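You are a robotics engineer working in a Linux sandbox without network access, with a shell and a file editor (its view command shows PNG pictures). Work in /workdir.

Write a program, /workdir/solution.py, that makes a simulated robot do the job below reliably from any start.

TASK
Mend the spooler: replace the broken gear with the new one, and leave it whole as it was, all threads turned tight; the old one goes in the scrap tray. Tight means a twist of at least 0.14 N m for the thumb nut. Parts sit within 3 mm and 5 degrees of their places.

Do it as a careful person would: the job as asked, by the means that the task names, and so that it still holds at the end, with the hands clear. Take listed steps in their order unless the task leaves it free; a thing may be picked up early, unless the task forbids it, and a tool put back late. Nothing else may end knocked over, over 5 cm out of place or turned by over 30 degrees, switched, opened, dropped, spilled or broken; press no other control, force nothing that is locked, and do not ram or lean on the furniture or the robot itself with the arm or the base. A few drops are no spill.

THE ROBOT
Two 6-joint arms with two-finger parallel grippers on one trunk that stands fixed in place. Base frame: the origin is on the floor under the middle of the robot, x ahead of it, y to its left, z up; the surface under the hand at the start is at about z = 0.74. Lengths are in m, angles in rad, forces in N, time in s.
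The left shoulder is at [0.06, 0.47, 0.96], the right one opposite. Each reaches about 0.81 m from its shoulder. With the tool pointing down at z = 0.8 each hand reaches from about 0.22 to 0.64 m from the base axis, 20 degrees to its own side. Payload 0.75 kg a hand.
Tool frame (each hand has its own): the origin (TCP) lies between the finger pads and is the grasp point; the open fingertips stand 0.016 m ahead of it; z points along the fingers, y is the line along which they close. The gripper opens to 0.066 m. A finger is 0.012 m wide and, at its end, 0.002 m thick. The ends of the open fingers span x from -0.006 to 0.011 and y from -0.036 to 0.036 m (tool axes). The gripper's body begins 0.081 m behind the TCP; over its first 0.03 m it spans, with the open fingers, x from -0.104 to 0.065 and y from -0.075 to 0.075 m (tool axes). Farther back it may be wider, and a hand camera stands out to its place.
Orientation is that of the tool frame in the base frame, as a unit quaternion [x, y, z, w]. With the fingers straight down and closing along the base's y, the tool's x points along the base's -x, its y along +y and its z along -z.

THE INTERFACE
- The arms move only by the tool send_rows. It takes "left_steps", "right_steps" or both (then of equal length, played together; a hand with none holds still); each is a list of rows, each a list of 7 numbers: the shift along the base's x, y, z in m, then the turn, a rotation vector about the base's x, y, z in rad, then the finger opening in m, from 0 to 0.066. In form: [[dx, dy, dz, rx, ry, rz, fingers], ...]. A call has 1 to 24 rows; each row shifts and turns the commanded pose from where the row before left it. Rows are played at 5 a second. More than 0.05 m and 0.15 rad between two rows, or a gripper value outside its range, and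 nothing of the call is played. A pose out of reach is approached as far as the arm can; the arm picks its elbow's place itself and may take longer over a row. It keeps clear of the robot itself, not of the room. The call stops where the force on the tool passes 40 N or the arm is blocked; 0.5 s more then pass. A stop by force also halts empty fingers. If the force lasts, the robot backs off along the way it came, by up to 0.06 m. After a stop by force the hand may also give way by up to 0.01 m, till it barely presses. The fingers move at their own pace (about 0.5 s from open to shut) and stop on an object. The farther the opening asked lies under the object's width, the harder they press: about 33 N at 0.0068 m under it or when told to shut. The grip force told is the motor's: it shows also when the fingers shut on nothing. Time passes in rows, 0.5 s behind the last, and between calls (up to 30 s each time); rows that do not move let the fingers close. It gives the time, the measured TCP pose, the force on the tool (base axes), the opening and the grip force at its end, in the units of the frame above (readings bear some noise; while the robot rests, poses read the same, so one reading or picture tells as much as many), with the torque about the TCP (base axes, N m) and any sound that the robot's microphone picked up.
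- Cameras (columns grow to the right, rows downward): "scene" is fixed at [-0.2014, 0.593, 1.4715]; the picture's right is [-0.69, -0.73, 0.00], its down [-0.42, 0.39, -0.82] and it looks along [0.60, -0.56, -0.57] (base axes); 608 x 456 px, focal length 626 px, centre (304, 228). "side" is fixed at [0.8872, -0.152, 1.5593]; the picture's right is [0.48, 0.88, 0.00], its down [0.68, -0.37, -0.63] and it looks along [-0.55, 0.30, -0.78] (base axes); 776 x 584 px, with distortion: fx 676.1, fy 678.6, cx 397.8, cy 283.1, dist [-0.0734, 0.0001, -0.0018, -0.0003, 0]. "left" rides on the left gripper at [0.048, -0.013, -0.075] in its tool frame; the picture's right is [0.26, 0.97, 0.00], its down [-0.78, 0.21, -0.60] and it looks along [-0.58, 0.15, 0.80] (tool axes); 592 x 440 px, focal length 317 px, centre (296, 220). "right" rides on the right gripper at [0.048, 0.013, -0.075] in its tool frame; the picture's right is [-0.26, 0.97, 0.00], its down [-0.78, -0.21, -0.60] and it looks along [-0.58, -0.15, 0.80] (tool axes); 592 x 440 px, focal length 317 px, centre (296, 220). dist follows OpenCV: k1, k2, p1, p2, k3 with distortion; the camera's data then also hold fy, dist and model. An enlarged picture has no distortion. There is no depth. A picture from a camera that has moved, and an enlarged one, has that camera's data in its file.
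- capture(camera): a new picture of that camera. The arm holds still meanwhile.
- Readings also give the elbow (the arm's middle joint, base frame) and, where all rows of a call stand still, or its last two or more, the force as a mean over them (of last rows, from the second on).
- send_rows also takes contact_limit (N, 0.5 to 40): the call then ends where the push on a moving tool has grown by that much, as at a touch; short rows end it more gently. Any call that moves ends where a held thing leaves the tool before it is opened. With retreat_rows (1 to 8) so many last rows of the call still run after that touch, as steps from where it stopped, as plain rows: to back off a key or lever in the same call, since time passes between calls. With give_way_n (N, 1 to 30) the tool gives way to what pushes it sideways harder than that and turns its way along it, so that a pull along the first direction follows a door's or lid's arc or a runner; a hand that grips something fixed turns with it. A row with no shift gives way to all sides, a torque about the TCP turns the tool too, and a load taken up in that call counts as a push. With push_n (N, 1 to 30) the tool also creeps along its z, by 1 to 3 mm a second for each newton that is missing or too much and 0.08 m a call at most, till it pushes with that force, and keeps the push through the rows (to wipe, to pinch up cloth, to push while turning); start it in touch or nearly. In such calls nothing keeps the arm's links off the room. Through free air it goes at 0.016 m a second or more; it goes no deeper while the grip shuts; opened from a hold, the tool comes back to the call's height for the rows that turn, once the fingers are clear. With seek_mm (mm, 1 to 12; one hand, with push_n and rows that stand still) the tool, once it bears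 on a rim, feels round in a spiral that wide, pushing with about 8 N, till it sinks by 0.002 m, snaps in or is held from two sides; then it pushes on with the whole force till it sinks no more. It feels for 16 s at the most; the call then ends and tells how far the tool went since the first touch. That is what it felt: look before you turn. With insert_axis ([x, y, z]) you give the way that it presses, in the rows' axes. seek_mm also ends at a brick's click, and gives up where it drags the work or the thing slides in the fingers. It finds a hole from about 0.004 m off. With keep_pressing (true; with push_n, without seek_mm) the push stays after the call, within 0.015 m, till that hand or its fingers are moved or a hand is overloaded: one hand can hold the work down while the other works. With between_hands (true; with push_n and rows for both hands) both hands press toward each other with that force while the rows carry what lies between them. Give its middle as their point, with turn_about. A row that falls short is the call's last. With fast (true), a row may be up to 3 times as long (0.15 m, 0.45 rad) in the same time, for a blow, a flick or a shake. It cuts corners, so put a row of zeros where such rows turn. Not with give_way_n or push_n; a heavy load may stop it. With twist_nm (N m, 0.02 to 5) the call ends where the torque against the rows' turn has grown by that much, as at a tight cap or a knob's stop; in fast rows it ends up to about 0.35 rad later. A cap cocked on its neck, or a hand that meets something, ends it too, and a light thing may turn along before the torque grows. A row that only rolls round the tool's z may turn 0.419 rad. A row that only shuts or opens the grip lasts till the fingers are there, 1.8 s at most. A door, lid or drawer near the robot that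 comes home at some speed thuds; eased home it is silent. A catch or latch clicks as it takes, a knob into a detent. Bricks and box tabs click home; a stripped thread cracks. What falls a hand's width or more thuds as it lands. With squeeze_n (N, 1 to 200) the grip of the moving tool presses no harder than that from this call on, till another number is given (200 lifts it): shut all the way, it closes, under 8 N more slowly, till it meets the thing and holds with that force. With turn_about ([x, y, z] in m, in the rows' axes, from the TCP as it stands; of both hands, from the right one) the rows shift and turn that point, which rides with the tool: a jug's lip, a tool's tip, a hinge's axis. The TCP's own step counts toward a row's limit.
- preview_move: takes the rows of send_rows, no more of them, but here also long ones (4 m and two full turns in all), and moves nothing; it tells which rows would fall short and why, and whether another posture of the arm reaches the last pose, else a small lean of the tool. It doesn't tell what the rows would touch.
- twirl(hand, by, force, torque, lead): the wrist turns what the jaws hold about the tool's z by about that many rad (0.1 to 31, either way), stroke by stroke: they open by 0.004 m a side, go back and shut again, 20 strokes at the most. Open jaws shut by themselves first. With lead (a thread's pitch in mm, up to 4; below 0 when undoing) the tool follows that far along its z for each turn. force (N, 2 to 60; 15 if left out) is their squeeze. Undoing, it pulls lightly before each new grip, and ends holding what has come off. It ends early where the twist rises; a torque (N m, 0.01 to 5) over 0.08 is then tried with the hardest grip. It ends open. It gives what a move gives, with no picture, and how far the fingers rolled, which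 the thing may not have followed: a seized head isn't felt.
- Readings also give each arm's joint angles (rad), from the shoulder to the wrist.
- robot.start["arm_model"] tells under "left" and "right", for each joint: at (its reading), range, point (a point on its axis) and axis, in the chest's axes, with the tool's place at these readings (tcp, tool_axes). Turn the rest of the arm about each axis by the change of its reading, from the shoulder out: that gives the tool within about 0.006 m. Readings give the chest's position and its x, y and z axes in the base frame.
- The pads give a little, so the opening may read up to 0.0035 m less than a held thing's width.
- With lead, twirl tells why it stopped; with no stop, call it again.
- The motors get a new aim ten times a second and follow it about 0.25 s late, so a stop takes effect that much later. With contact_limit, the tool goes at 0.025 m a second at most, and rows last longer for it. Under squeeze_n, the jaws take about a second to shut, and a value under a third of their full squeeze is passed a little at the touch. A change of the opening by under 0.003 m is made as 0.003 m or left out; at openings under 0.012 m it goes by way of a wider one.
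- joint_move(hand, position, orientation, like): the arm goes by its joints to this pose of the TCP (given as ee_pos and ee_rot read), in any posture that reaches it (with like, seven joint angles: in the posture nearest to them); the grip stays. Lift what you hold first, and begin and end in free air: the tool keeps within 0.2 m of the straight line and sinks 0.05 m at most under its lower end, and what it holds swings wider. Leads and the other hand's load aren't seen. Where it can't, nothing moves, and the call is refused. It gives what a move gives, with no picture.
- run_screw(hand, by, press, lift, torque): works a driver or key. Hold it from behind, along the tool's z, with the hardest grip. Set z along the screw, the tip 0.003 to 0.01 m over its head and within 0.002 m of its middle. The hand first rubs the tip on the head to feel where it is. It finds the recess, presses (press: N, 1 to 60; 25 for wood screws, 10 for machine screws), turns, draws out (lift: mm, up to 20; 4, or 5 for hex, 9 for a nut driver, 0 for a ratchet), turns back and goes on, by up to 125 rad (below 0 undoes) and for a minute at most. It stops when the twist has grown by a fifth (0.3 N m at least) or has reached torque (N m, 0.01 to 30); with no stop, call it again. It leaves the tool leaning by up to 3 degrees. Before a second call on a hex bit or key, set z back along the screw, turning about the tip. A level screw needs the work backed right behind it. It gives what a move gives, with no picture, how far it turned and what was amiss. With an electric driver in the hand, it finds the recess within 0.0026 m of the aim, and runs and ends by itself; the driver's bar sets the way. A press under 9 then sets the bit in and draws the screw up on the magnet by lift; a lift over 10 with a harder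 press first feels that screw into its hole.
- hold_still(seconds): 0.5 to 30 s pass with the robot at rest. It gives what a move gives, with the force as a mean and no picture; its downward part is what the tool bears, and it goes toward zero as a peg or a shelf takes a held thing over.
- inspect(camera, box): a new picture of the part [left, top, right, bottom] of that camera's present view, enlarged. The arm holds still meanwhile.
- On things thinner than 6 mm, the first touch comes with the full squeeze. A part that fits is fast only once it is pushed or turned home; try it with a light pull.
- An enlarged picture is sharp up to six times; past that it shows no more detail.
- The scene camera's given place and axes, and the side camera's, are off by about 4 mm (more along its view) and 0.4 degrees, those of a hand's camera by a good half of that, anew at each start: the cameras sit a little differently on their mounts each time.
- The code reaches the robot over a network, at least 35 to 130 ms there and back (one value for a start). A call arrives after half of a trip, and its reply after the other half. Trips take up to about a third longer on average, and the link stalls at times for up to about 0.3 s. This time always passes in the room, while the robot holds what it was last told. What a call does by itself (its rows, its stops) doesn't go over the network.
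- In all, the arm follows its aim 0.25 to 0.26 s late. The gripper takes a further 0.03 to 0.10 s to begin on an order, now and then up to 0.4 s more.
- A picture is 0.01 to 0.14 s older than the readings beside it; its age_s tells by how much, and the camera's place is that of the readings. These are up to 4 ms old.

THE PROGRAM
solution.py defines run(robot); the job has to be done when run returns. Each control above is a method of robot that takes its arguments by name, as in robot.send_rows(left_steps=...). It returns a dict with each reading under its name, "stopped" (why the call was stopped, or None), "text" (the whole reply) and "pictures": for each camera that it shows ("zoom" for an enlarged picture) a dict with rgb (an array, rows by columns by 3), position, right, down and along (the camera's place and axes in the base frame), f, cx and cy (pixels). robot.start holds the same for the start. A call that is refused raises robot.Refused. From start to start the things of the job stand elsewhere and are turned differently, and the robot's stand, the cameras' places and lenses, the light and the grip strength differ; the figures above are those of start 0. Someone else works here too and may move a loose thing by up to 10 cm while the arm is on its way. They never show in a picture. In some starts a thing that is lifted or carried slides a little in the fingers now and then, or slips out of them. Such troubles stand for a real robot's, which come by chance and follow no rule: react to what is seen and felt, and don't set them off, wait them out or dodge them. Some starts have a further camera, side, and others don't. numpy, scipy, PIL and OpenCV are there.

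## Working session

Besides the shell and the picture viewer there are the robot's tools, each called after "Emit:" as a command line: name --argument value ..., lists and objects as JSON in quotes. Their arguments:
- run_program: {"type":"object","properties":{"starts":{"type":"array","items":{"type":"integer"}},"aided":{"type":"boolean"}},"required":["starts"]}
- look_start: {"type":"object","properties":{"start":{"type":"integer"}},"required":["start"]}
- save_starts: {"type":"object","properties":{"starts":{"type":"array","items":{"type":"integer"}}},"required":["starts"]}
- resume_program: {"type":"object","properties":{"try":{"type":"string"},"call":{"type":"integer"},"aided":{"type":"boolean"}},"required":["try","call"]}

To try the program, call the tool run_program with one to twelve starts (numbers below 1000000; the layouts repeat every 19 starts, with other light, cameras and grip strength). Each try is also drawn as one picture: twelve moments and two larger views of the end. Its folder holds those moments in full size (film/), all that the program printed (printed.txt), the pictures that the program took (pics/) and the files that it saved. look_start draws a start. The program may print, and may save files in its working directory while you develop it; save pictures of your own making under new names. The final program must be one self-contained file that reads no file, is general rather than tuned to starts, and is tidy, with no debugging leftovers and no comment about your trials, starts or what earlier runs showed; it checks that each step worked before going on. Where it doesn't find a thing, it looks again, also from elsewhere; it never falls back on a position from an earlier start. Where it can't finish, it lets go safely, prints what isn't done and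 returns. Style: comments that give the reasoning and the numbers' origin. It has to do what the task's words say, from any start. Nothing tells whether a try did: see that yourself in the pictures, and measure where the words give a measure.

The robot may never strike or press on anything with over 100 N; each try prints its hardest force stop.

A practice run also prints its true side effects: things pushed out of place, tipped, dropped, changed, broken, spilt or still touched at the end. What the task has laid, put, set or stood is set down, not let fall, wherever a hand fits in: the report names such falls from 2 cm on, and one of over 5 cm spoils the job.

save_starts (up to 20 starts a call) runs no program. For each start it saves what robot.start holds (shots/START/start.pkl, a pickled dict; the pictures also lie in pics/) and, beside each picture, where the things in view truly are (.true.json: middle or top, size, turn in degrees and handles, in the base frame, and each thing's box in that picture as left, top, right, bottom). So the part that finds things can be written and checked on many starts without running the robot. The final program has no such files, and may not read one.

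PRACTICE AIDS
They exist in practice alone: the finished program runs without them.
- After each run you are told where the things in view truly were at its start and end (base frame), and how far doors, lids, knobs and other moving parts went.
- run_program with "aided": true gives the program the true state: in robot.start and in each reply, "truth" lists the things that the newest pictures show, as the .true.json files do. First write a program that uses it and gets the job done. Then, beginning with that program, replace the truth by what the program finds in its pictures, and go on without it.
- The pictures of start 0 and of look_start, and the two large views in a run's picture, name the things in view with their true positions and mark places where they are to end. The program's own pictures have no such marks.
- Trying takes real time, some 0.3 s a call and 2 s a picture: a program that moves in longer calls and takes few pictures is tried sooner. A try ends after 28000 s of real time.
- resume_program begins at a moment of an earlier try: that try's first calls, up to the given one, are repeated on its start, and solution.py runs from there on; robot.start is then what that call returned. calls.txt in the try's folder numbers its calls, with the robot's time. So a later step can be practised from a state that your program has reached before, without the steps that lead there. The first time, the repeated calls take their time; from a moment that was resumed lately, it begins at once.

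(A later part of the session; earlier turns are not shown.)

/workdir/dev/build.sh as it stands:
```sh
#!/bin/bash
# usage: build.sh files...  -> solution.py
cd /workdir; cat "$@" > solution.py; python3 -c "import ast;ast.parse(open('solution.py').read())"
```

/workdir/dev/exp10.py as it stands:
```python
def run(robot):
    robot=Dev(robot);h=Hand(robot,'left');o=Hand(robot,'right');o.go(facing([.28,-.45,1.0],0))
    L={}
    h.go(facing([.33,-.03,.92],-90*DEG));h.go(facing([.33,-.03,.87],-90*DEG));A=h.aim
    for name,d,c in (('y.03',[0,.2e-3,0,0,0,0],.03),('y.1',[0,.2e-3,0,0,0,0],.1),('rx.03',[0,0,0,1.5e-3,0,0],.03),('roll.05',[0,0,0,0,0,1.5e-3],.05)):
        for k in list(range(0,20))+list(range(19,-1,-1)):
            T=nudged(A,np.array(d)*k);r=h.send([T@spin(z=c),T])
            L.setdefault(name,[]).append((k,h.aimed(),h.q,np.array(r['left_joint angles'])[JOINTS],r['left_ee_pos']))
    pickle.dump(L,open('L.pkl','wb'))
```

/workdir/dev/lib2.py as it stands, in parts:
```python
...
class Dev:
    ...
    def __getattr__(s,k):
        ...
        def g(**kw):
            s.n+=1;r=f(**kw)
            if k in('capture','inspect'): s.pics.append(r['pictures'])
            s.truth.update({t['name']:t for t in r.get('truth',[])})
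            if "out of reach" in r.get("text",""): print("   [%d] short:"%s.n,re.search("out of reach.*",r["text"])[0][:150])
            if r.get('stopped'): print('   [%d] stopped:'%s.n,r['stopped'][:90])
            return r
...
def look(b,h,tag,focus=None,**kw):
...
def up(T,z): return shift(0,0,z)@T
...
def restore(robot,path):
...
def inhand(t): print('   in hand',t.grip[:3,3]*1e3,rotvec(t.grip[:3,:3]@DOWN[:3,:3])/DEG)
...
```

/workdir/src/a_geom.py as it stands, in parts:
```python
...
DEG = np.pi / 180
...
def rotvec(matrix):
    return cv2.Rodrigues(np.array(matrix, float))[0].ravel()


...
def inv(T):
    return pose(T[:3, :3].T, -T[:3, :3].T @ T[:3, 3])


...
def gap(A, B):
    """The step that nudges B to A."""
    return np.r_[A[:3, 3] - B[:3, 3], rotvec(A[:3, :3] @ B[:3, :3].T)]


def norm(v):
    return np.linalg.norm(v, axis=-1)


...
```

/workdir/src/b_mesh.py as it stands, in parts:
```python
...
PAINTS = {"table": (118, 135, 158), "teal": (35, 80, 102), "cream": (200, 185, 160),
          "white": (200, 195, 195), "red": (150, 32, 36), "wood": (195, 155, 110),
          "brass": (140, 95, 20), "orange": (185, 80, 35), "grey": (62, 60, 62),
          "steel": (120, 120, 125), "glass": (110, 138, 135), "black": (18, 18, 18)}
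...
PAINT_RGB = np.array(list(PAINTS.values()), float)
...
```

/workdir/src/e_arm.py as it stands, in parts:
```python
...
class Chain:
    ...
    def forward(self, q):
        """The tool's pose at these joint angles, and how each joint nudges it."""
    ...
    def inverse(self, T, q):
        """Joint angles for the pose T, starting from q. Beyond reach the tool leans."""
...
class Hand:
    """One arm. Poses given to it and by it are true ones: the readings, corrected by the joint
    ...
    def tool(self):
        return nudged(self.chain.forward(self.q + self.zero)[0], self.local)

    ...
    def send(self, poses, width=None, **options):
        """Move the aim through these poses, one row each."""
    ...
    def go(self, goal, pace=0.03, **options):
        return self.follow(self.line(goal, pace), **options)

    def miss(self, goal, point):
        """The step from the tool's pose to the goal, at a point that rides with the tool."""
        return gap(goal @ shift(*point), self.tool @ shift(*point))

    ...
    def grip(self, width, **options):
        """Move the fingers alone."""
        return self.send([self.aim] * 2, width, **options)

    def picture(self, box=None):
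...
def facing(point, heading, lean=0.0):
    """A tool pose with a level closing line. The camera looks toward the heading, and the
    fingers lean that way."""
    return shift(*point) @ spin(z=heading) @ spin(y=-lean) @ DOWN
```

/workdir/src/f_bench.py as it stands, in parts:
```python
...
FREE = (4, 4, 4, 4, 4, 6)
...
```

View /tmp/v.png

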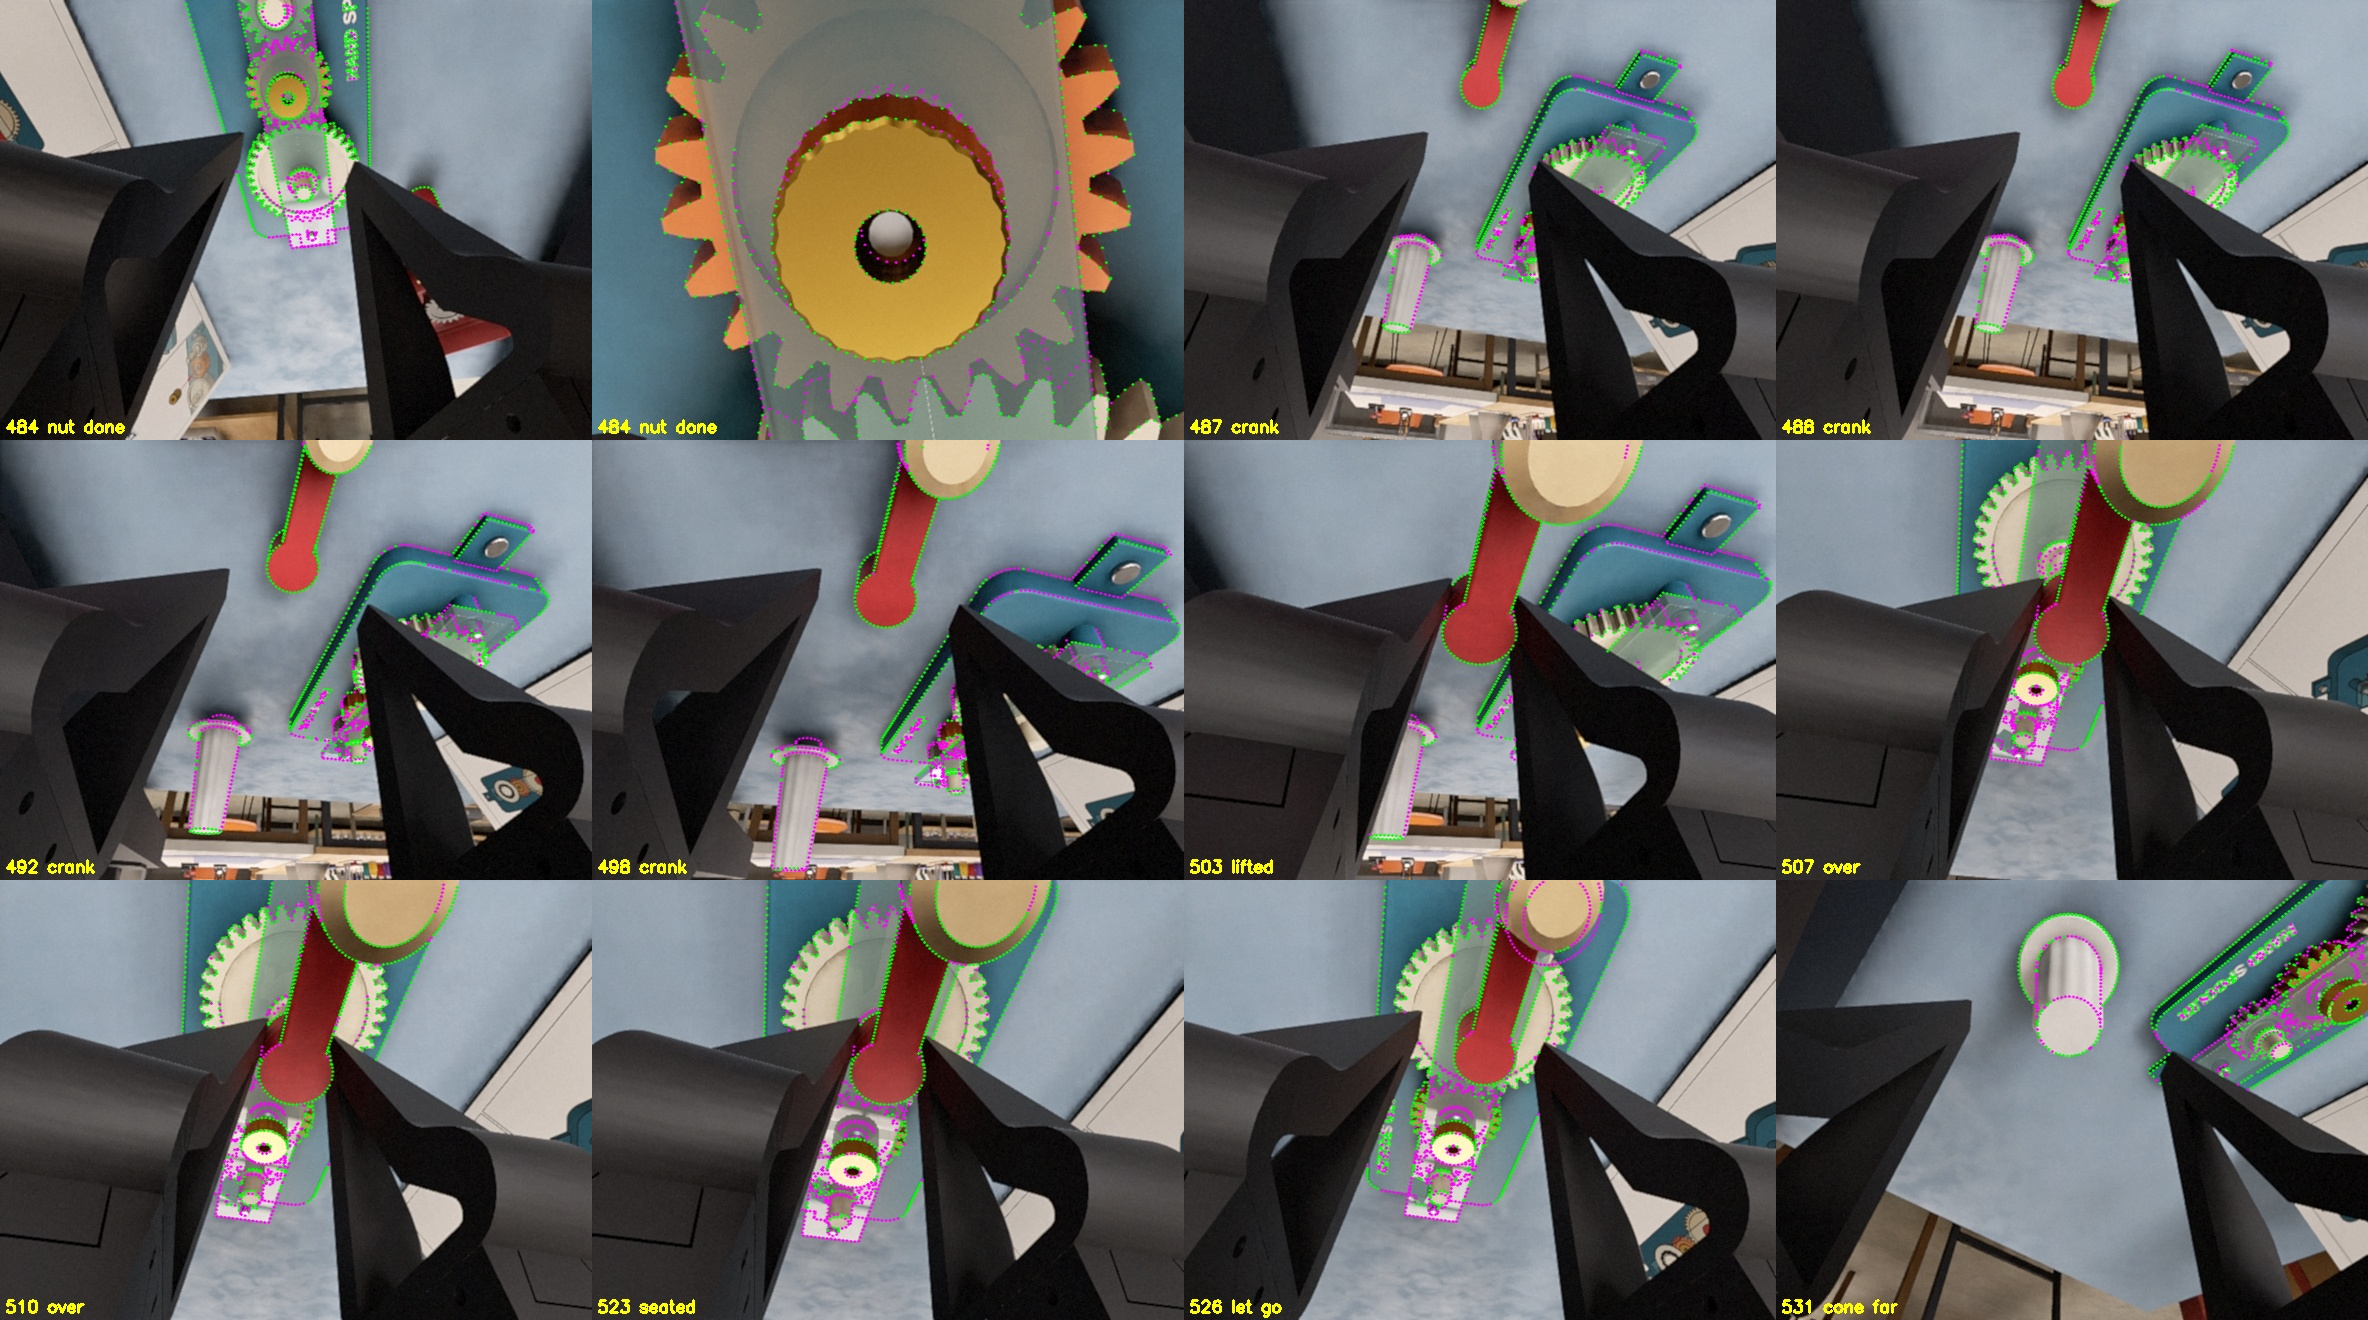

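```bash
cd /workdir; sed -n 62,82p runs/032_start8/printed.txt | grep -v focus | cut -c1-200; ls shots/8 shots/8/pics; python3 - <<'E'
import json
for t in json.load(open('/workdir/shots/8/pics/000_scene.true.json')) if 0 else []: print(t)
import glob
f=sorted(glob.glob('/workdir/shots/8/pics/*true*'))[0];print(f);print(open(f).read()[:1500])
E
cat > /tmp/a.py <<'E'
from dv import *
ims=[]
for s in (0,1,3,4,9,12,13,16):
    st=pickle.load(open(f'/workdir/shots/{s}/start.pkl','rb'))
    print(s,st['left_ee_pos'],st['right_ee_pos'],list(st['pictures']))
    for c in ('scene','left','right'):
        im=cv2.resize(st['pictures'][c]['rgb'][...,::-1],(400,300));cv2.putText(im,f'{s} {c}',(5,20),0,.6,(0,255,255),2);ims.append(im)
cv2.imwrite('/tmp/v.png',np.vstack([np.hstack(ims[k:k+6]) for k in range(0,24,6)]))
E
dev/py /tmp/a.py
```

```text
     [ 0.4  -0.09 13.07 -0.16 -0.12  0.11] F [ 0.6 -0.6  1.4]
     [ 0.48 -0.21 11.16 -0.13 -0.13 -0.07] F [0.1 1.2 4.3]
     [ 0.79 -0.76 11.16 -0.24 -0.23 -0.08] F [-2.1  1.7 10. ]
     [ 0.66 -0.74 10.96 -0.21 -0.16  0.2 ] F [-3.3  5.3 11.2]
  blocked [ 0.66 -0.74 10.96 -0.21 -0.16  0.2 ] [-3.3  5.3 11.2]
     [ 0.19 -0.39 11.12 -0.24  0.04 -0.09] F [0.9 0.4 1.4]
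     [ 0.13 -0.26  8.43 -0.15  0.13  0.22] F [-0.6  0.2  0.1]
     [ 0.2   0.21  5.39  0.2  -0.03 -0.17] F [ 0.7 -0.5  0.6]
     [ 0.07  0.05  3.11  0.06 -0.13  0.04] F [ 0.8 -1.6  1.8]
     [-0.06  0.04  1.29  0.07 -0.12  0.03] F [-0.2  0.1  3.3]
     [ 0.05 -0.46  0.93 -0.26  0.01  0.31] F [-0.7  0.7  9.3]
  IN after 2 pecks 12 calls
[523] look seated plate 0.57/139 [-0.25  0.15  0.25 -0.05 -0.06 -0.  ] | crank 0.59/209 spindle 0.21/55 new 0.22/55 cover 0.41/122 thumb 0.51/78 crank 0.67/372
   in hand [ 0.21  0.04 21.85] [  0.44   0.34 -90.99]
[526] look let go plate 0.56/264 [ 0.05 -0.06  0.09  0.03  0.01 -0.03] | crank 0.61/274 spindle 0.24/66 new 0.36/138 cover 0.46/184 thumb 0.47/65 crank 0.49/253
[ 0.16 57.87 38.99] [-0.66  0.88  0.26]
   truth spooler crank {'centre': [0.37, 0.146, 0.805], 'yaw': -90.0, 'tilt': 4}
MARK cranked call 527
[531] look cone far plate 0.62/387 [ 0.09 -0.01  0.53  0.03 -0.02 -0.  ] | crank 0.23/15 spindle 0.41/168 new 0.35/139 cover 0.40/86 thumb 0.67/81 cone 0.55/216
shots/8:
pics
start.pkl

shots/8/pics:
000_left.json
000_left.png
000_left.true.json
000_right.json
000_right.png
000_right.true.json
000_scene.json
000_scene.png
000_scene.true.json
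000_side.json
000_side.png
000_side.true.json
/workdir/shots/8/pics/000_left.true.json
{"time_s": 0.0, "things": [{"name": "crank gear", "centre": [0.37, 0.122, 0.773], "size": [0.071, 0.071, 0.034], "yaw": -90.0, "tilt": 0, "foot_top_z": [0.756, 0.79], "box": [72, 0, 128, 12]}, {"name": "spindle gear", "centre": [0.37, 0.026, 0.773], "size": [0.031, 0.031, 0.034], "yaw": -90.0, "tilt": 0, "foot_top_z": [0.756, 0.79]}, {"name": "new gear", "centre": [0.225, 0.051, 0.746], "size": [0.043, 0.043, 0.012], "yaw": -61.0, "tilt": 0, "foot_top_z": [0.74, 0.752]}, {"name": "gear cover", "centre": [0.37, 0.082, 0.773], "size": [0.192, 0.034, 0.006], "yaw": -90.0, "tilt": 0, "foot_top_z": [0.77, 0.776]}, {"name": "thumb nut", "centre": [0.37, 0.064, 0.782], "size": [0.022, 0.022, 0.013], "yaw": -90.0, "tilt": 0, "foot_top_z": [0.776, 0.789]}, {"name": "spooler crank", "centre": [0.37, 0.145, 0.805], "size": [0.068, 0.022, 0.054], "yaw": -90.0, "tilt": 0, "foot_top_z": [0.778, 0.832]}, {"name": "winding cone", "centre": [0.37, 0.026, 0.826], "size": [0.058, 0.058, 0.096], "yaw": -90.0, "tilt": 0, "foot_top_z": [0.778, 0.874]}, {"name": "broken gear", "centre": [0.37, 0.064, 0.762], "size": [0.043, 0.043, 0.012], "yaw": -82.0, "tilt": 0, "foot_top_z": [0.756, 0.768]}, {"name": "scrap tray", "top": [0.244, 0.302, 0.744], "size": [0.112, 0.092], "yaw": -66.0}, {"name": "leaflet", "centre": [0.589, 0.182, 0.873], "size": [0.42, 0.193, 0.265], "yaw": -92.0, "tilt": 0, "foot_top_z": [0.74, 1.005], "box": [0, 61, 326, 380]}, {"name": "scrap tray", "centre": [0.244, 0.302, 0.755]
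0 [0.4534, 0.3266, 1.0117] [0.3514, -0.0312, 0.9792] ['scene', 'right', 'left', 'side']
1 [0.3436, 0.2383, 1.0881] [0.2766, -0.0821, 1.0688] ['scene', 'right', 'left', 'side']
3 [0.3298, 0.1258, 1.0286] [0.3106, -0.1678, 1.0756] ['scene', 'right', 'left', 'side']
4 [0.3337, 0.1139, 1.0412] [0.3291, -0.1265, 1.023] ['scene', 'right', 'left', 'side']
9 [0.3301, 0.1246, 0.9811] [0.3128, -0.1636, 1.099] ['scene', 'right', 'left', 'side']
12 [0.3477, 0.0515, 0.98] [0.3231, -0.2658, 1.1116] ['scene', 'right', 'left', 'side']
13 [0.3297, 0.2557, 1.0704] [0.2832, -0.0561, 1.0624] ['scene', 'right', 'left', 'side']
16 [0.4463, 0.3631, 1.0488] [0.3954, -0.4704, 1.0348] ['scene', 'right', 'left', 'side']
```

View /tmp/v.png

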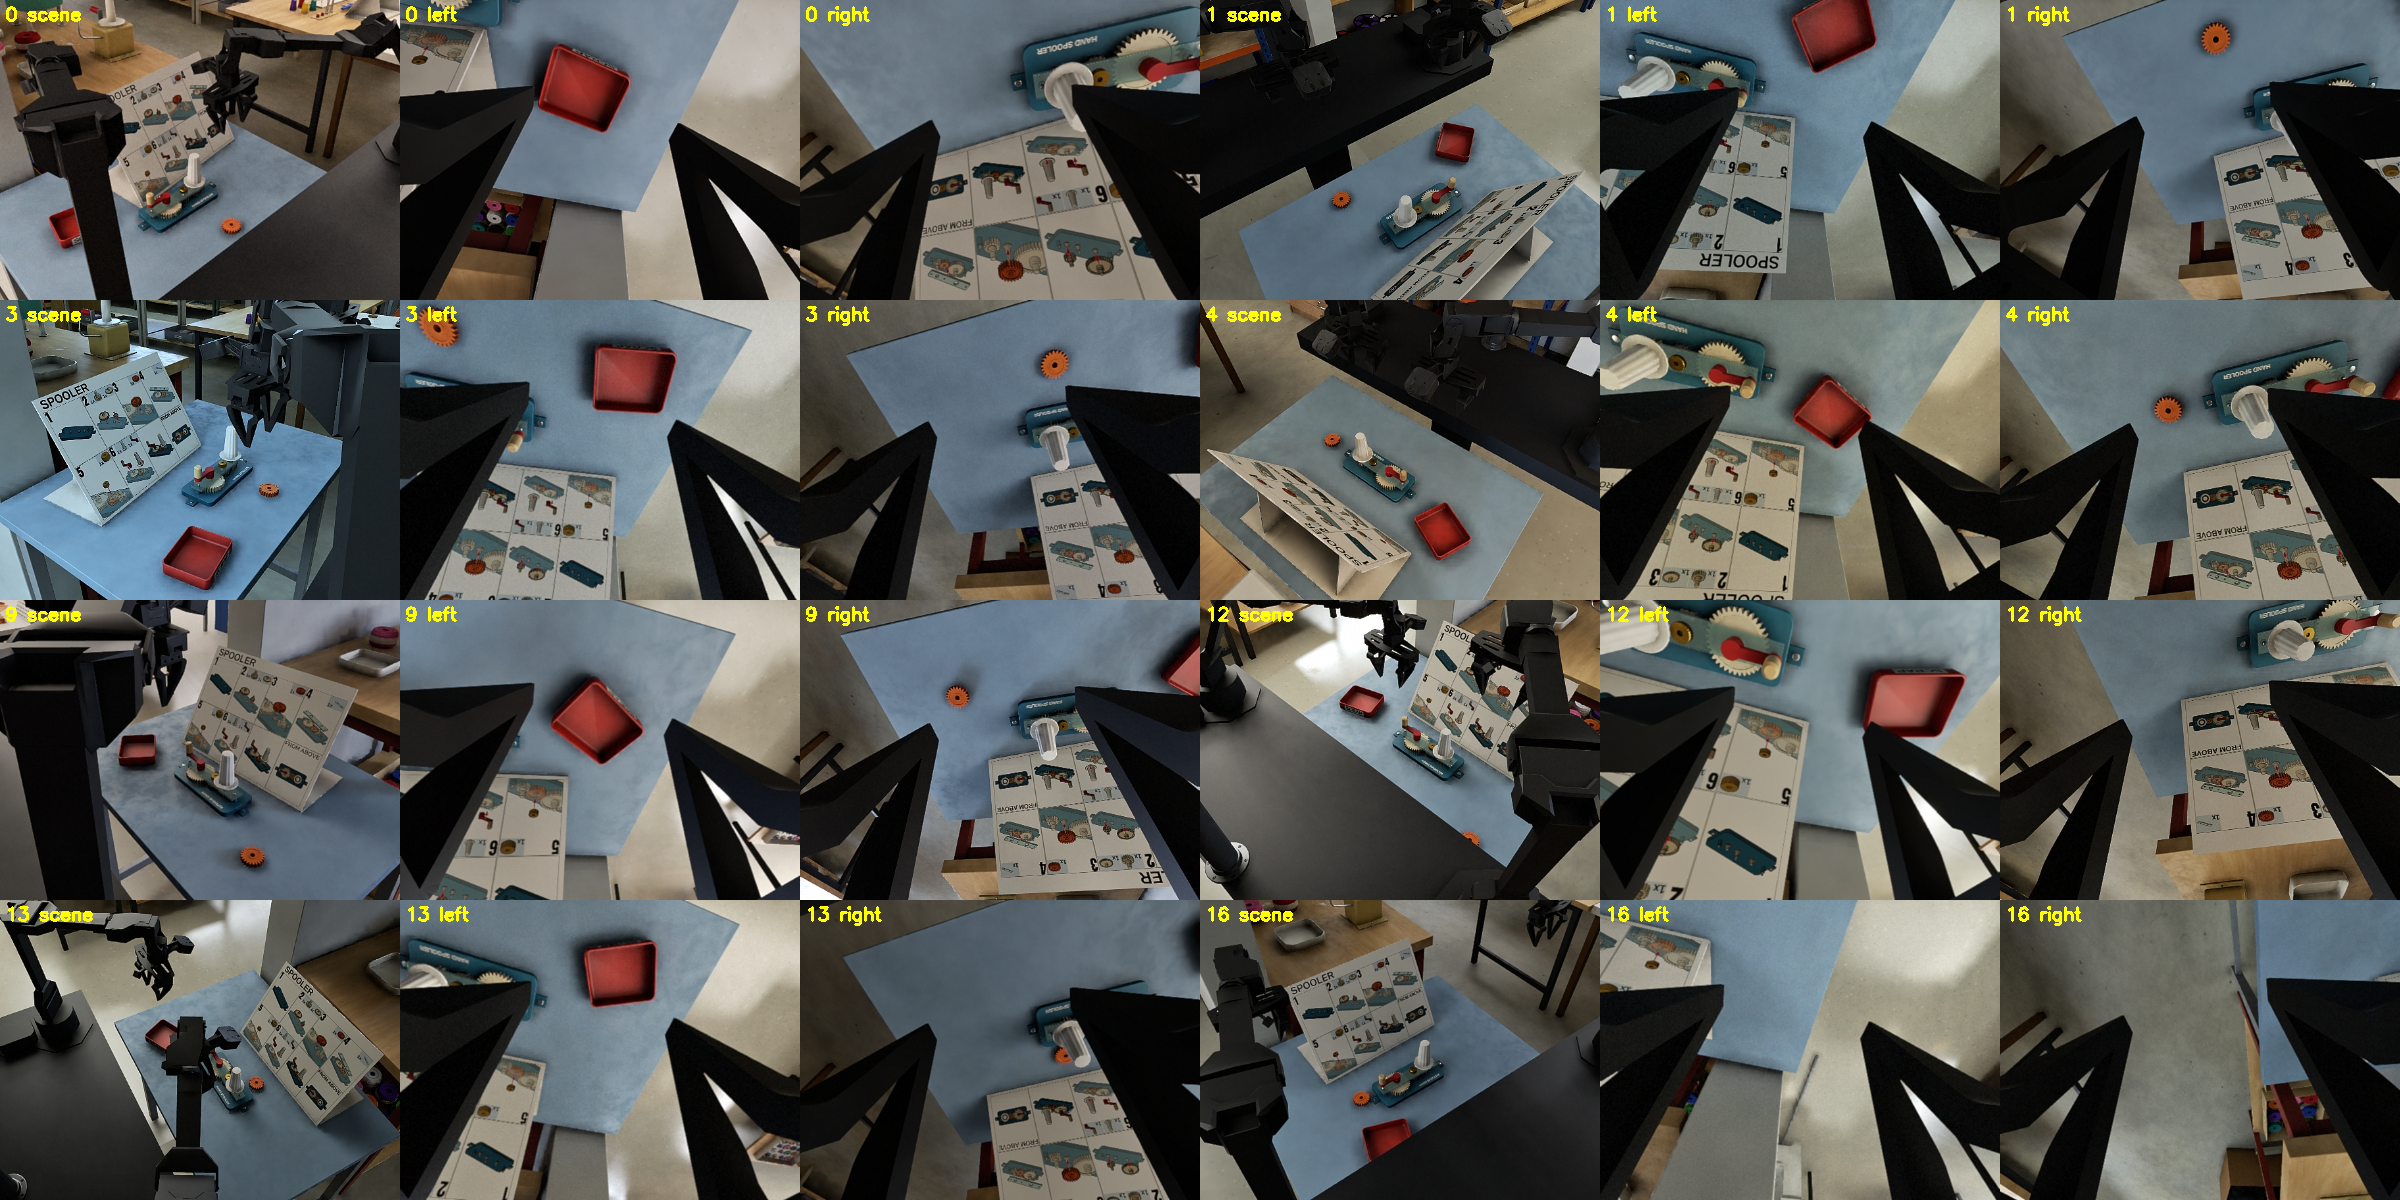

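```bash
cd /workdir; cat > /tmp/a.py <<'E'
from dv import *
for r in ('011_start8','012_start8','013_start8'):
    try: S=pickle.load(open(f'/workdir/runs/{r}/shots.pkl','rb'))
    except Exception as e: print(r,e);continue
    for s in S[:9]:
        print(r,s['tag'],[(n,s['truth'][n]['centre'],s['truth'][n]['tilt'],s['truth'][n]['foot_top_z']) for n in ('spooler crank','winding cone')])
E
dev/py /tmp/a.py; grep -E "^lift|^grip 0" runs/012_start8/printed.txt | head -12; ls runs/032_start8 | grep -vE "^f0|^look"; python3 -c "
import glob;print(sorted(glob.glob('/workdir/runs/032_start8/film/*')))"
```

```text
011_start8 first [('spooler crank', [0.37, 0.145, 0.805], 0, [0.778, 0.832]), ('winding cone', [0.37, 0.026, 0.826], 0, [0.778, 0.874])]
011_start8 second [('spooler crank', [0.37, 0.145, 0.805], 0, [0.778, 0.832]), ('winding cone', [0.37, 0.026, 0.826], 0, [0.778, 0.874])]
011_start8 third [('spooler crank', [0.37, 0.145, 0.805], 0, [0.778, 0.832]), ('winding cone', [0.37, 0.026, 0.826], 0, [0.778, 0.874])]
011_start8 pre cone [('spooler crank', [0.37, 0.145, 0.805], 0, [0.778, 0.832]), ('winding cone', [0.37, 0.026, 0.826], 0, [0.778, 0.874])]
011_start8 at cone [('spooler crank', [0.37, 0.145, 0.805], 0, [0.778, 0.832]), ('winding cone', [0.37, 0.026, 0.826], 0, [0.778, 0.874])]
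011_start8 cone gripped [('spooler crank', [0.37, 0.145, 0.805], 0, [0.778, 0.832]), ('winding cone', [0.371, 0.027, 0.826], 1, [0.778, 0.875])]
011_start8 cone up [('spooler crank', [0.37, 0.145, 0.805], 0, [0.778, 0.832]), ('winding cone', [0.37, 0.025, 0.866], 1, [0.817, 0.915])]
011_start8 cone down [('spooler crank', [0.37, 0.145, 0.805], 0, [0.778, 0.832]), ('winding cone', [0.259, -0.034, 0.788], 0, [0.74, 0.836])]
011_start8 pre crank [('spooler crank', [0.37, 0.145, 0.805], 0, [0.778, 0.832]), ('winding cone', [0.259, -0.034, 0.788], 0, [0.74, 0.836])]
012_start8 pre nut [('spooler crank', [0.282, 0.16, 0.762], 18, [0.725, 0.799]), ('winding cone', [0.259, -0.034, 0.788], 0, [0.74, 0.836])]
012_start8 at nut [('spooler crank', [0.282, 0.16, 0.762], 18, [0.725, 0.799]), ('winding cone', [0.259, -0.034, 0.788], 0, [0.74, 0.836])]
012_start8 tw0 [('spooler crank', [0.282, 0.16, 0.762], 18, [0.725, 0.799]), ('winding cone', [0.259, -0.034, 0.788], 0, [0.74, 0.836])]
012_start8 tw1 [('spooler crank', [0.282, 0.16, 0.762], 18, [0.725, 0.799]), ('winding cone', [0.259, -0.034, 0.788], 0, [0.74, 0.836])]
012_start8 tw2 [('spooler crank', [0.282, 0.16, 0.762], 18, [0.725, 0.799]), ('winding cone', [0.259, -0.034, 0.788], 0, [0.74, 0.836])]
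012_start8 tw3 [('spooler crank', [0.282, 0.16, 0.762], 18, [0.725, 0.799]), ('winding cone', [0.259, -0.034, 0.788], 0, [0.74, 0.836])]
012_start8 tw4 [('spooler crank', [0.282, 0.16, 0.762], 18, [0.725, 0.799]), ('winding cone', [0.259, -0.034, 0.788], 0, [0.74, 0.836])]
012_start8 tw5 [('spooler crank', [0.282, 0.16, 0.762], 18, [0.725, 0.799]), ('winding cone', [0.259, -0.034, 0.788], 0, [0.74, 0.836])]
012_start8 tw6 [('spooler crank', [0.282, 0.16, 0.762], 18, [0.725, 0.799]), ('winding cone', [0.259, -0.034, 0.788], 0, [0.74, 0.836])]
013_start8 first [('spooler crank', [0.37, 0.145, 0.805], 0, [0.778, 0.832]), ('winding cone', [0.37, 0.026, 0.826], 0, [0.778, 0.874])]
013_start8 second [('spooler crank', [0.37, 0.145, 0.805], 0, [0.778, 0.832]), ('winding cone', [0.37, 0.026, 0.826], 0, [0.778, 0.874])]
013_start8 third [('spooler crank', [0.37, 0.145, 0.805], 0, [0.778, 0.832]), ('winding cone', [0.37, 0.026, 0.826], 0, [0.778, 0.874])]
013_start8 pre cone [('spooler crank', [0.37, 0.145, 0.805], 0, [0.778, 0.832]), ('winding cone', [0.37, 0.026, 0.826], 0, [0.778, 0.874])]
013_start8 pre crank [('spooler crank', [0.37, 0.145, 0.805], 0, [0.778, 0.832]), ('winding cone', [0.261, -0.035, 0.788], 0, [0.74, 0.836])]
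013_start8 pre nut [('spooler crank', [0.28, 0.198, 0.762], 18, [0.725, 0.799]), ('winding cone', [0.261, -0.035, 0.788], 0, [0.74, 0.836])]
013_start8 at nut [('spooler crank', [0.28, 0.198, 0.762], 18, [0.725, 0.799]), ('winding cone', [0.261, -0.035, 0.788], 0, [0.74, 0.836])]
013_start8 tw0 [('spooler crank', [0.28, 0.198, 0.762], 18, [0.725, 0.799]), ('winding cone', [0.261, -0.035, 0.788], 0, [0.74, 0.836])]
013_start8 tw1 [('spooler crank', [0.28, 0.198, 0.762], 18, [0.725, 0.799]), ('winding cone', [0.261, -0.035, 0.788], 0, [0.74, 0.836])]
calls.txt
film
film.png
mark_cranked.pkl
pics
printed.txt
solution.py
['/workdir/runs/032_start8/film/00_406s.png', '/workdir/runs/032_start8/film/01_430s.png', '/workdir/runs/032_start8/film/02_430s.png', '/workdir/runs/032_start8/film/03_453s.png', '/workdir/runs/032_start8/film/04_477s.png', '/workdir/runs/032_start8/film/05_505s.png', '/workdir/runs/032_start8/film/06_505s.png', '/workdir/runs/032_start8/film/07_532s.png', '/workdir/runs/032_start8/film/08_561s.png', '/workdir/runs/032_start8/film/09_590s.png', '/workdir/runs/032_start8/film/10_590s.png', '/workdir/runs/032_start8/film/11_605s.png']
```

```bash
cd /workdir; grep -hE "^lift|^grip 0" runs/011_start8/printed.txt | head -10 | cut -c1-140; tail -3 runs/032_start8/calls.txt; grep -n "^52[0-4]" runs/032_start8/calls.txt | cut -c1-120; cat > dev/exp15.py <<'E'
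def trz(b,n): t=b.robot.truth[n];print('    truth',t['centre'],t['tilt'],t['yaw'],t['foot_top_z'])
def run(robot):
    robot=Dev(robot);b=restore(robot,pickle.load(open('/workdir/runs/032_start8/look0523.pkl','rb'))[0]);h=b.hands[0];t=b.crank
    goal=lambda:b.B@t.seat@inv(t.grip);pt=t.grip[:3,3];h.picture();trz(b,'spooler crank')
    for k in range(8):
        r=h.send([up(h.aim,-.002)]*2);print(-h.miss(goal(),pt)*U,h.force,h.width,[k for k in r if 'sound' in k or 'hear' in k],r['text'][-120:].split('\n')[-1]);h.picture();trz(b,'spooler crank')
        if h.force[2]>28: break
    look(b,h,'pushed',t);inhand(t)
    h.go(up(h.tool,.0005),pressing=True);print(h.force)
    h.grip(.04);h.held=None;t.T=t.seat;t.slack=FREE;h.go(up(h.tool,.03),pace=.005);look(b,h,'let go',t);print(t.T[:3,3]*1e3,rotvec(t.T[:3,:3])/DEG);trz(b,'spooler crank')
    robot.hold_still(seconds=10);look(b,h,'let go',t);print(t.T[:3,3]*1e3,rotvec(t.T[:3,:3])/DEG);trz(b,'spooler crank')
E
dev/build.sh src/*.py dev/lib2.py dev/exp15.py
```

```text
grip 0.0281 [ 0.54  0.52  1.29 -0.11 -0.13 -0.19] [ 3.28 -4.22 -0.08]
lift 0.005 [ 0.16  0.9   2.87  0.06  0.01 -0.11] [ 0.8 -1.9 -5.9] 0.0281
lift 0.01 [ 0.12  0.22 10.37  0.14  0.13 -0.02] [ 0.8 -0.8 -2.5] 0.0281
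lift 0.02 [ 1.13 -1.23 22.65  0.08  0.05  0.09] [ 1.9 -2.  -1.2] 0.0281
lift 0.04 [ 0.16 -0.99 41.47 -0.26 -0.21  0.05] [ 1.  -1.6 -2.2] 0.0281
grip 0.021 [-0.33  0.53  0.47 -0.13 -0.11 -0.13] [-0.88  0.75  4.94]
lift 0.005 [-0.5   0.76  1.56  0.03  0.09  0.23] [ 0.6 -0.6 -3.5] 0.021
lift 0.01 [-0.07  0.21 10.82 -0.08  0.04 -0.19] [-0.3  0.  -1.1] 0.021
lift 0.02 [ 0.98 -0.92 21.51 -0.11 -0.03 -0.24] [ 1.3 -0.4 -2.1] 0.021
lift 0.04 [ 1.02 -0.36 41.13  0.1  -0.17  0.58] [ 0.5 -1.1 -2.1] 0.021
567 603.0 s send_rows
568 603.2 s capture
569 604.5 s send_rows
520:520 559.8 s send_rows
521:521 560.6 s send_rows
522:522 561.4 s send_rows
523:523 561.5 s capture
524:524 563.0 s send_rows
```

Emit:
resume_program --try "032_start8" --call 522 --aided true

```text
start 8: the program ran to its end; ended at 586 s after 24 calls; force stops 0; side effects: none; picture: runs/033_start8/film.png
truly, at the start (base frame, m): crank gear middle [0.37, 0.122, 0.773], turned -90.0 degrees; spindle gear middle [0.37, 0.026, 0.773], turned -90.0 degrees; new gear middle [0.225, 0.051, 0.746], turned -61.0 degrees; gear cover middle [0.37, 0.082, 0.773], turned -90.0 degrees; thumb nut middle [0.37, 0.064, 0.782], turned -90.0 degrees; spooler crank middle [0.37, 0.145, 0.805], turned -90.0 degrees; winding cone middle [0.37, 0.026, 0.826], turned -90.0 degrees; broken gear middle [0.37, 0.064, 0.762], turned -82.0 degrees; scrap tray top [0.244, 0.302, 0.744], turned -66.0 degrees; leaflet middle [0.589, 0.182, 0.873], turned -92.0 degrees; scrap tray middle [0.244, 0.302, 0.755], turned -66.0 degrees
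truly, at the end (base frame, m): crank gear middle [0.37, 0.122, 0.773], turned -89.0 degrees; spindle gear middle [0.37, 0.026, 0.773], turned -90.0 degrees; new gear middle [0.37, 0.064, 0.762], turned 16.0 degrees; gear cover middle [0.37, 0.082, 0.773], turned -90.0 degrees; thumb nut middle [0.37, 0.064, 0.782], turned 0.0 degrees; spooler crank middle [0.37, 0.145, 0.805], turned -90.0 degrees; winding cone middle [0.261, -0.035, 0.788], turned -90.0 degrees; broken gear middle [0.247, 0.302, 0.75], turned -58.0 degrees; scrap tray top [0.249, 0.304, 0.744], turned -65.0 degrees; leaflet middle [0.589, 0.182, 0.873], turned -92.0 degrees; scrap tray middle [0.249, 0.304, 0.755], turned -65.0 degrees
0.72 -0.71  0.73 -0.38 -0.05  0.29] [-2.7  2.4 13.6] 0.021 [] chest axes: [[1.0, 0.0, 0.0002], [0.0, 1.0, 0.0], [-0.0002, 0.0, 1.0]]
    truth [0.37, 0.145, 0.806] 1 -90.0 [0.778, 0.833]
[ 0.34 -0.71 -0.08 -0.53 -0.11  0.3 ] [-2.6  1.4 15.2] 0.021 ['heard'] heard: snap
    truth [0.37, 0.145, 0.805] 0 -90.0 [0.778, 0.832]
[ 0.34 -0.81 -0.17 -0.53 -0.11  0.29] [-4.4  3.5 16.6] 0.021 [] chest axes: [[1.0, 0.0, 0.0003], [0.0, 1.0, 0.0], [-0.0003, 0.0, 1.0]]
    truth [0.37, 0.145, 0.805] 0 -90.0 [0.778, 0.832]
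[ 0.44 -0.93 -0.18 -0.58 -0.14  0.27] [-5.4  4.9 20.3] 0.021 [] chest axes: [[1.0, 0.0, 0.0004], [0.0, 1.0, 0.0], [-0.0004, 0.0, 1.0]]
    truth [0.37, 0.145, 0.805] 0 -90.0 [0.778, 0.832]
[ 0.52 -1.05 -0.27 -0.64 -0.17  0.24] [-6.6  7.2 22.7] 0.021 [] chest axes: [[1.0, 0.0, 0.0004], [0.0, 1.0, -0.0001], [-0.0004, 0.0001, 1.0]]
    truth [0.37, 0.145, 0.805] 0 -90.0 [0.778, 0.832]
[ 0.51 -1.39 -0.37 -0.73 -0.17  0.3 ] [-7.9  8.3 25.5] 0.021 [] chest axes: [[1.0, 0.0, 0.0005], [0.0, 1.0, -0.0001], [-0.0005, 0.0001, 1.0]]
    truth [0.37, 0.144, 0.805] 1 -90.0 [0.778, 0.833]
[ 0.52 -1.63 -0.69 -0.8  -0.22  0.29] [-8.5  8.8 25.7] 0.021 [] chest axes: [[1.0, 0.0, 0.0005], [0.0, 1.0, -0.0001], [-0.0005, 0.0001, 1.0]]
    truth [0.37, 0.144, 0.805] 1 -90.0 [0.778, 0.833]
[ 0.66 -2.3  -2.28 -0.92 -0.26  0.3 ] [-8.4  7.9 26.3] 0.021 [] chest axes: [[1.0, 0.0, 0.0005], [0.0, 1.0, -0.0001], [-0.0005, 0.0001, 1.0]]
    truth [0.37, 0.144, 0.805] 1 -90.0 [0.778, 0.833]
[540] look pushed plate 0.49/118 [-0.3   0.31  0.64  0.03 -0.09  0.04] | crank 0.52/187 spindle 0.19/49 new 0.20/50 cover 0.36/110 thumb 0.52/83 crank 0.42/235
      focus crank [ 0.67  0.42 -2.07 -1.06  0.57 -0.12] sd [0.27 0.08 0.31 0.22 0.21 0.17]
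   in hand [ 0.77  0.46 19.94] [ -0.7   -0.04 -91.17]
[ 0.2 -2.1  3. ]
[544] look let go plate 0.56/272 [ 0.03 -0.18 -0.26  0.02  0.03 -0.03] | crank 0.62/265 spindle 0.26/73 new 0.35/135 cover 0.45/181 thumb 0.49/66 crank 0.66/373
      focus crank [ 0.17  0.02  0.31  0.15 -0.16  0.06] sd [0.08 0.16 0.21 0.16 0.17 0.17]
[ 0.17 58.02 38.31] [ 0.15 -0.16  0.06]
    truth [0.37, 0.145, 0.805] 0 -90.0 [0.778, 0.832]
[546] look let go plate 0.54/246 [-0.09 -0.12  0.12 -0.   -0.   -0.02] | crank 0.63/293 spindle 0.24/64 new 0.36/138 cover 0.46/186 thumb 0.50/68 crank 0.69/353
      focus crank [ 0.   -0.1  -0.14  0.    0.09  0.1 ] sd [0.08 0.2  0.26 0.18 0.18 0.18]
[ 0.17 57.91 38.16] [ 0.15 -0.07  0.16]
    truth [0.37, 0.145, 0.805] 0 -90.0 [0.778, 0.832]
```

```bash
cd /workdir; cat > /tmp/a.py <<'E'
from dv import *
st=pickle.load(open('/workdir/shots/3/start.pkl','rb'))
class R: start=st
for side in('right','left'):
    h=Hand(R,side);c=h.chain
    print(c.points,c.axes,c.rest,c.tool[:3,3],c.low,c.high,sep='\n')
    T,J=c.forward(np.zeros(6));print('zero',T)
h=Hand(R,'right');c=h.chain
for x,y in((.52,-.086),(.47,-.036),(.47,-.064)):
  for z in (.758,.774,.795,.81,.83,.86):
    o=[]
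    for ln in (0,1.5,3,6):
        hd=np.arctan2(y+.47,x-.06);T=facing([x,y,z],hd,ln*DEG);q=c.inverse(T,np.array([.7,.9,.6,0,1.5,0]));o.append('%.2f(%.1f)'%(q[2],norm(gap(T,c.forward(q)[0])[3:])/DEG))
    print(x,y,z,o)
E
dev/py /tmp/a.py; grep -c . runs/033_start8/printed.txt
```

```text
[[ 0.06 -0.47  0.91]
 [ 0.06 -0.47  0.96]
 [ 0.12 -0.4   1.25]
 [ 0.25 -0.24  1.27]
 [ 0.31 -0.17  1.28]
 [ 0.31 -0.17  1.17]]
[[ 0.    0.    1.  ]
 [-0.77  0.64  0.  ]
 [-0.77  0.64  0.  ]
 [ 0.64  0.77  0.08]
 [-0.77  0.64  0.  ]
 [-0.01 -0.01 -1.  ]]
[0.88 0.12 1.36 0.   1.67 0.87]
[ 0.31 -0.17  1.08]
[-3.05 -1.82  0.03 -3.05 -1.83 -3.05]
[3.05 1.22 3.11 3.05 2.2  3.05]
zero [[ 1.   -0.   -0.    0.12]
 [ 0.    1.    0.   -0.47]
 [ 0.   -0.    1.    1.76]
 [ 0.    0.    0.    1.  ]]
[[0.06 0.47 0.91]
 [0.06 0.47 0.96]
 [0.15 0.36 1.23]
 [0.27 0.2  1.23]
 [0.33 0.12 1.23]
 [0.33 0.12 1.12]]
[[ 0.    0.   -1.  ]
 [ 0.79  0.62  0.  ]
 [ 0.79  0.62  0.  ]
 [-0.62  0.79  0.01]
 [ 0.79  0.62  0.  ]
 [ 0.01 -0.01  1.  ]]
[ 0.91  0.28  1.3  -0.    1.58  0.9 ]
[0.33 0.13 1.03]
[-3.05 -1.82  0.03 -3.05 -1.83 -3.05]
[3.05 1.22 3.11 3.05 2.2  3.05]
zero [[ 1.    0.   -0.    0.12]
 [-0.    1.   -0.    0.47]
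 [ 0.    0.    1.    1.76]
 [ 0.    0.    0.    1.  ]]
0.52 -0.086 0.758 ['0.49(0.0)', '0.59(0.0)', '0.67(0.0)', '0.80(0.0)']
0.52 -0.086 0.774 ['0.49(0.0)', '0.59(0.0)', '0.67(0.0)', '0.80(0.0)']
0.52 -0.086 0.795 ['0.47(0.0)', '0.58(0.0)', '0.66(0.0)', '0.79(0.0)']
0.52 -0.086 0.81 ['0.44(0.0)', '0.56(0.0)', '0.64(0.0)', '0.78(0.0)']
0.52 -0.086 0.83 ['0.38(0.0)', '0.52(0.0)', '0.61(0.0)', '0.75(0.0)']
0.52 -0.086 0.86 ['0.22(0.4)', '0.41(0.0)', '0.54(0.0)', '0.70(0.0)']
0.47 -0.036 0.758 ['0.54(0.0)', '0.63(0.0)', '0.70(0.0)', '0.82(0.0)']
0.47 -0.036 0.774 ['0.53(0.0)', '0.62(0.0)', '0.70(0.0)', '0.82(0.0)']
0.47 -0.036 0.795 ['0.52(0.0)', '0.61(0.0)', '0.69(0.0)', '0.81(0.0)']
0.47 -0.036 0.81 ['0.49(0.0)', '0.59(0.0)', '0.67(0.0)', '0.80(0.0)']
0.47 -0.036 0.83 ['0.45(0.0)', '0.56(0.0)', '0.64(0.0)', '0.78(0.0)']
0.47 -0.036 0.86 ['0.28(0.0)', '0.47(0.0)', '0.58(0.0)', '0.73(0.0)']
0.47 -0.064 0.758 ['0.82(0.0)', '0.87(0.0)', '0.92(0.0)', '1.01(0.0)']
0.47 -0.064 0.774 ['0.81(0.0)', '0.87(0.0)', '0.92(0.0)', '1.01(0.0)']
0.47 -0.064 0.795 ['0.80(0.0)', '0.86(0.0)', '0.91(0.0)', '1.00(0.0)']
0.47 -0.064 0.81 ['0.79(0.0)', '0.85(0.0)', '0.90(0.0)', '0.99(0.0)']
0.47 -0.064 0.83 ['0.77(0.0)', '0.83(0.0)', '0.88(0.0)', '0.98(0.0)']
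0.47 -0.064 0.86 ['0.72(0.0)', '0.78(0.0)', '0.83(0.0)', '0.94(0.0)']
29
```

```bash
cd /workdir; cat > /tmp/a.py <<'E'
from dv import *
def chroma(rgb):
    rgb=np.asarray(rgb,np.float32)+4
    s=rgb.sum(-1);r,g,b=np.moveaxis(rgb,-1,0)/s
    c=np.stack([(r-b)*.866,g-(r+b)/2],-1)
    return np.concatenate([c/np.sqrt(norm(c)[...,None]+.03),.12*np.log(s)[...,None]],-1)
def kinds(rgb):
    rgb=cv2.GaussianBlur(rgb,(3,3),0)
    h,s,v=cv2.split(cv2.cvtColor(rgb,cv2.COLOR_RGB2HSV))
    tab=(h>98)&(h<118)&(s>25)&(s<130)&(v>70)
    gain=PAINT_RGB[0]/np.median(rgb[tab],0) if tab.mean()>.02 else 1
    f=chroma(rgb*gain);P=chroma(PAINT_RGB)
    d=((f[...,None,:]-P)**2).sum(-1)
    return d.argmin(-1),np.median(rgb[tab],0),tab.mean()
print(dict(zip(PAINTS,chroma(PAINT_RGB).round(2).tolist())))
show=np.array([(90,130,255),(0,120,120),(255,230,150),(255,255,255),(255,0,0),(200,150,100),(255,255,0),(255,128,0),(90,90,90),(160,160,160),(0,255,0),(0,0,0)],np.uint8)
ims=[]
fs=[f'/workdir/shots/{s}/pics/000_{c}.png' for s,c in((0,'right'),(1,'right'),(3,'right'),(4,'left'),(5,'right'),(7,'right'),(10,'right'),(12,'left'),(13,'right'))]+['/workdir/runs/029_start8/pics/366_left.png']+sorted(glob.glob('/workdir/runs/032_start8/pics/*left.png'))[1:8:6]
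for f in fs:
    rgb=np.ascontiguousarray(cv2.imread(f)[...,::-1]);k,m,a=kinds(rgb);print(m,round(a,2))
    ims.append(cv2.resize(np.hstack([rgb,show[k]])[...,::-1],(740,275),interpolation=cv2.INTER_AREA))
cv2.imwrite('/tmp/v.png',np.vstack([np.hstack(ims[k:k+3]) for k in range(0,12,3)]))
E
dev/py /tmp/a.py
```

```text
{'table': [-0.23999999463558197, -0.019999999552965164, 0.7300000190734863], 'teal': [-0.4699999988079071, 0.09000000357627869, 0.6499999761581421], 'cream': [0.20000000298023224, 0.029999999329447746, 0.7599999904632568], 'white': [0.03999999910593033, -0.019999999552965164, 0.7699999809265137], 'red': [0.5899999737739563, -0.36000001430511475, 0.6499999761581421], 'wood': [0.36000001430511475, 0.009999999776482582, 0.7400000095367432], 'brass': [0.6000000238418579, 0.09000000357627869, 0.6700000166893005], 'orange': [0.6200000047683716, -0.14000000059604645, 0.6899999976158142], 'grey': [0.0, -0.05000000074505806, 0.6299999952316284], 'steel': [-0.05999999865889549, -0.029999999329447746, 0.7099999785423279], 'glass': [-0.18000000715255737, 0.12999999523162842, 0.7200000286102295], 'black': [0.0, 0.0, 0.5]}
[104. 118. 129.] 0.27
[ 95. 115. 129.] 0.31
[ 96. 115. 131.] 0.35
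[nan nan nan] 0.0
[ 99. 114. 120.] 0.09
[ 80.  95. 104.] 0.31
[117. 134. 148.] 0.34
[100. 115. 121.] 0.01
[ 80.  93. 103.] 0.34
[144. 158. 171.] 0.47
[128. 141. 153.] 0.29
[136. 150. 164.] 0.26
numpy/_core/fromnumeric.py:3860: RuntimeWarning: Mean of empty slice.
  return _methods._mean(a, axis=axis, dtype=dtype,
numpy/_core/_methods.py:136: RuntimeWarning: invalid value encountered in divide
  ret = um.true_divide(
```

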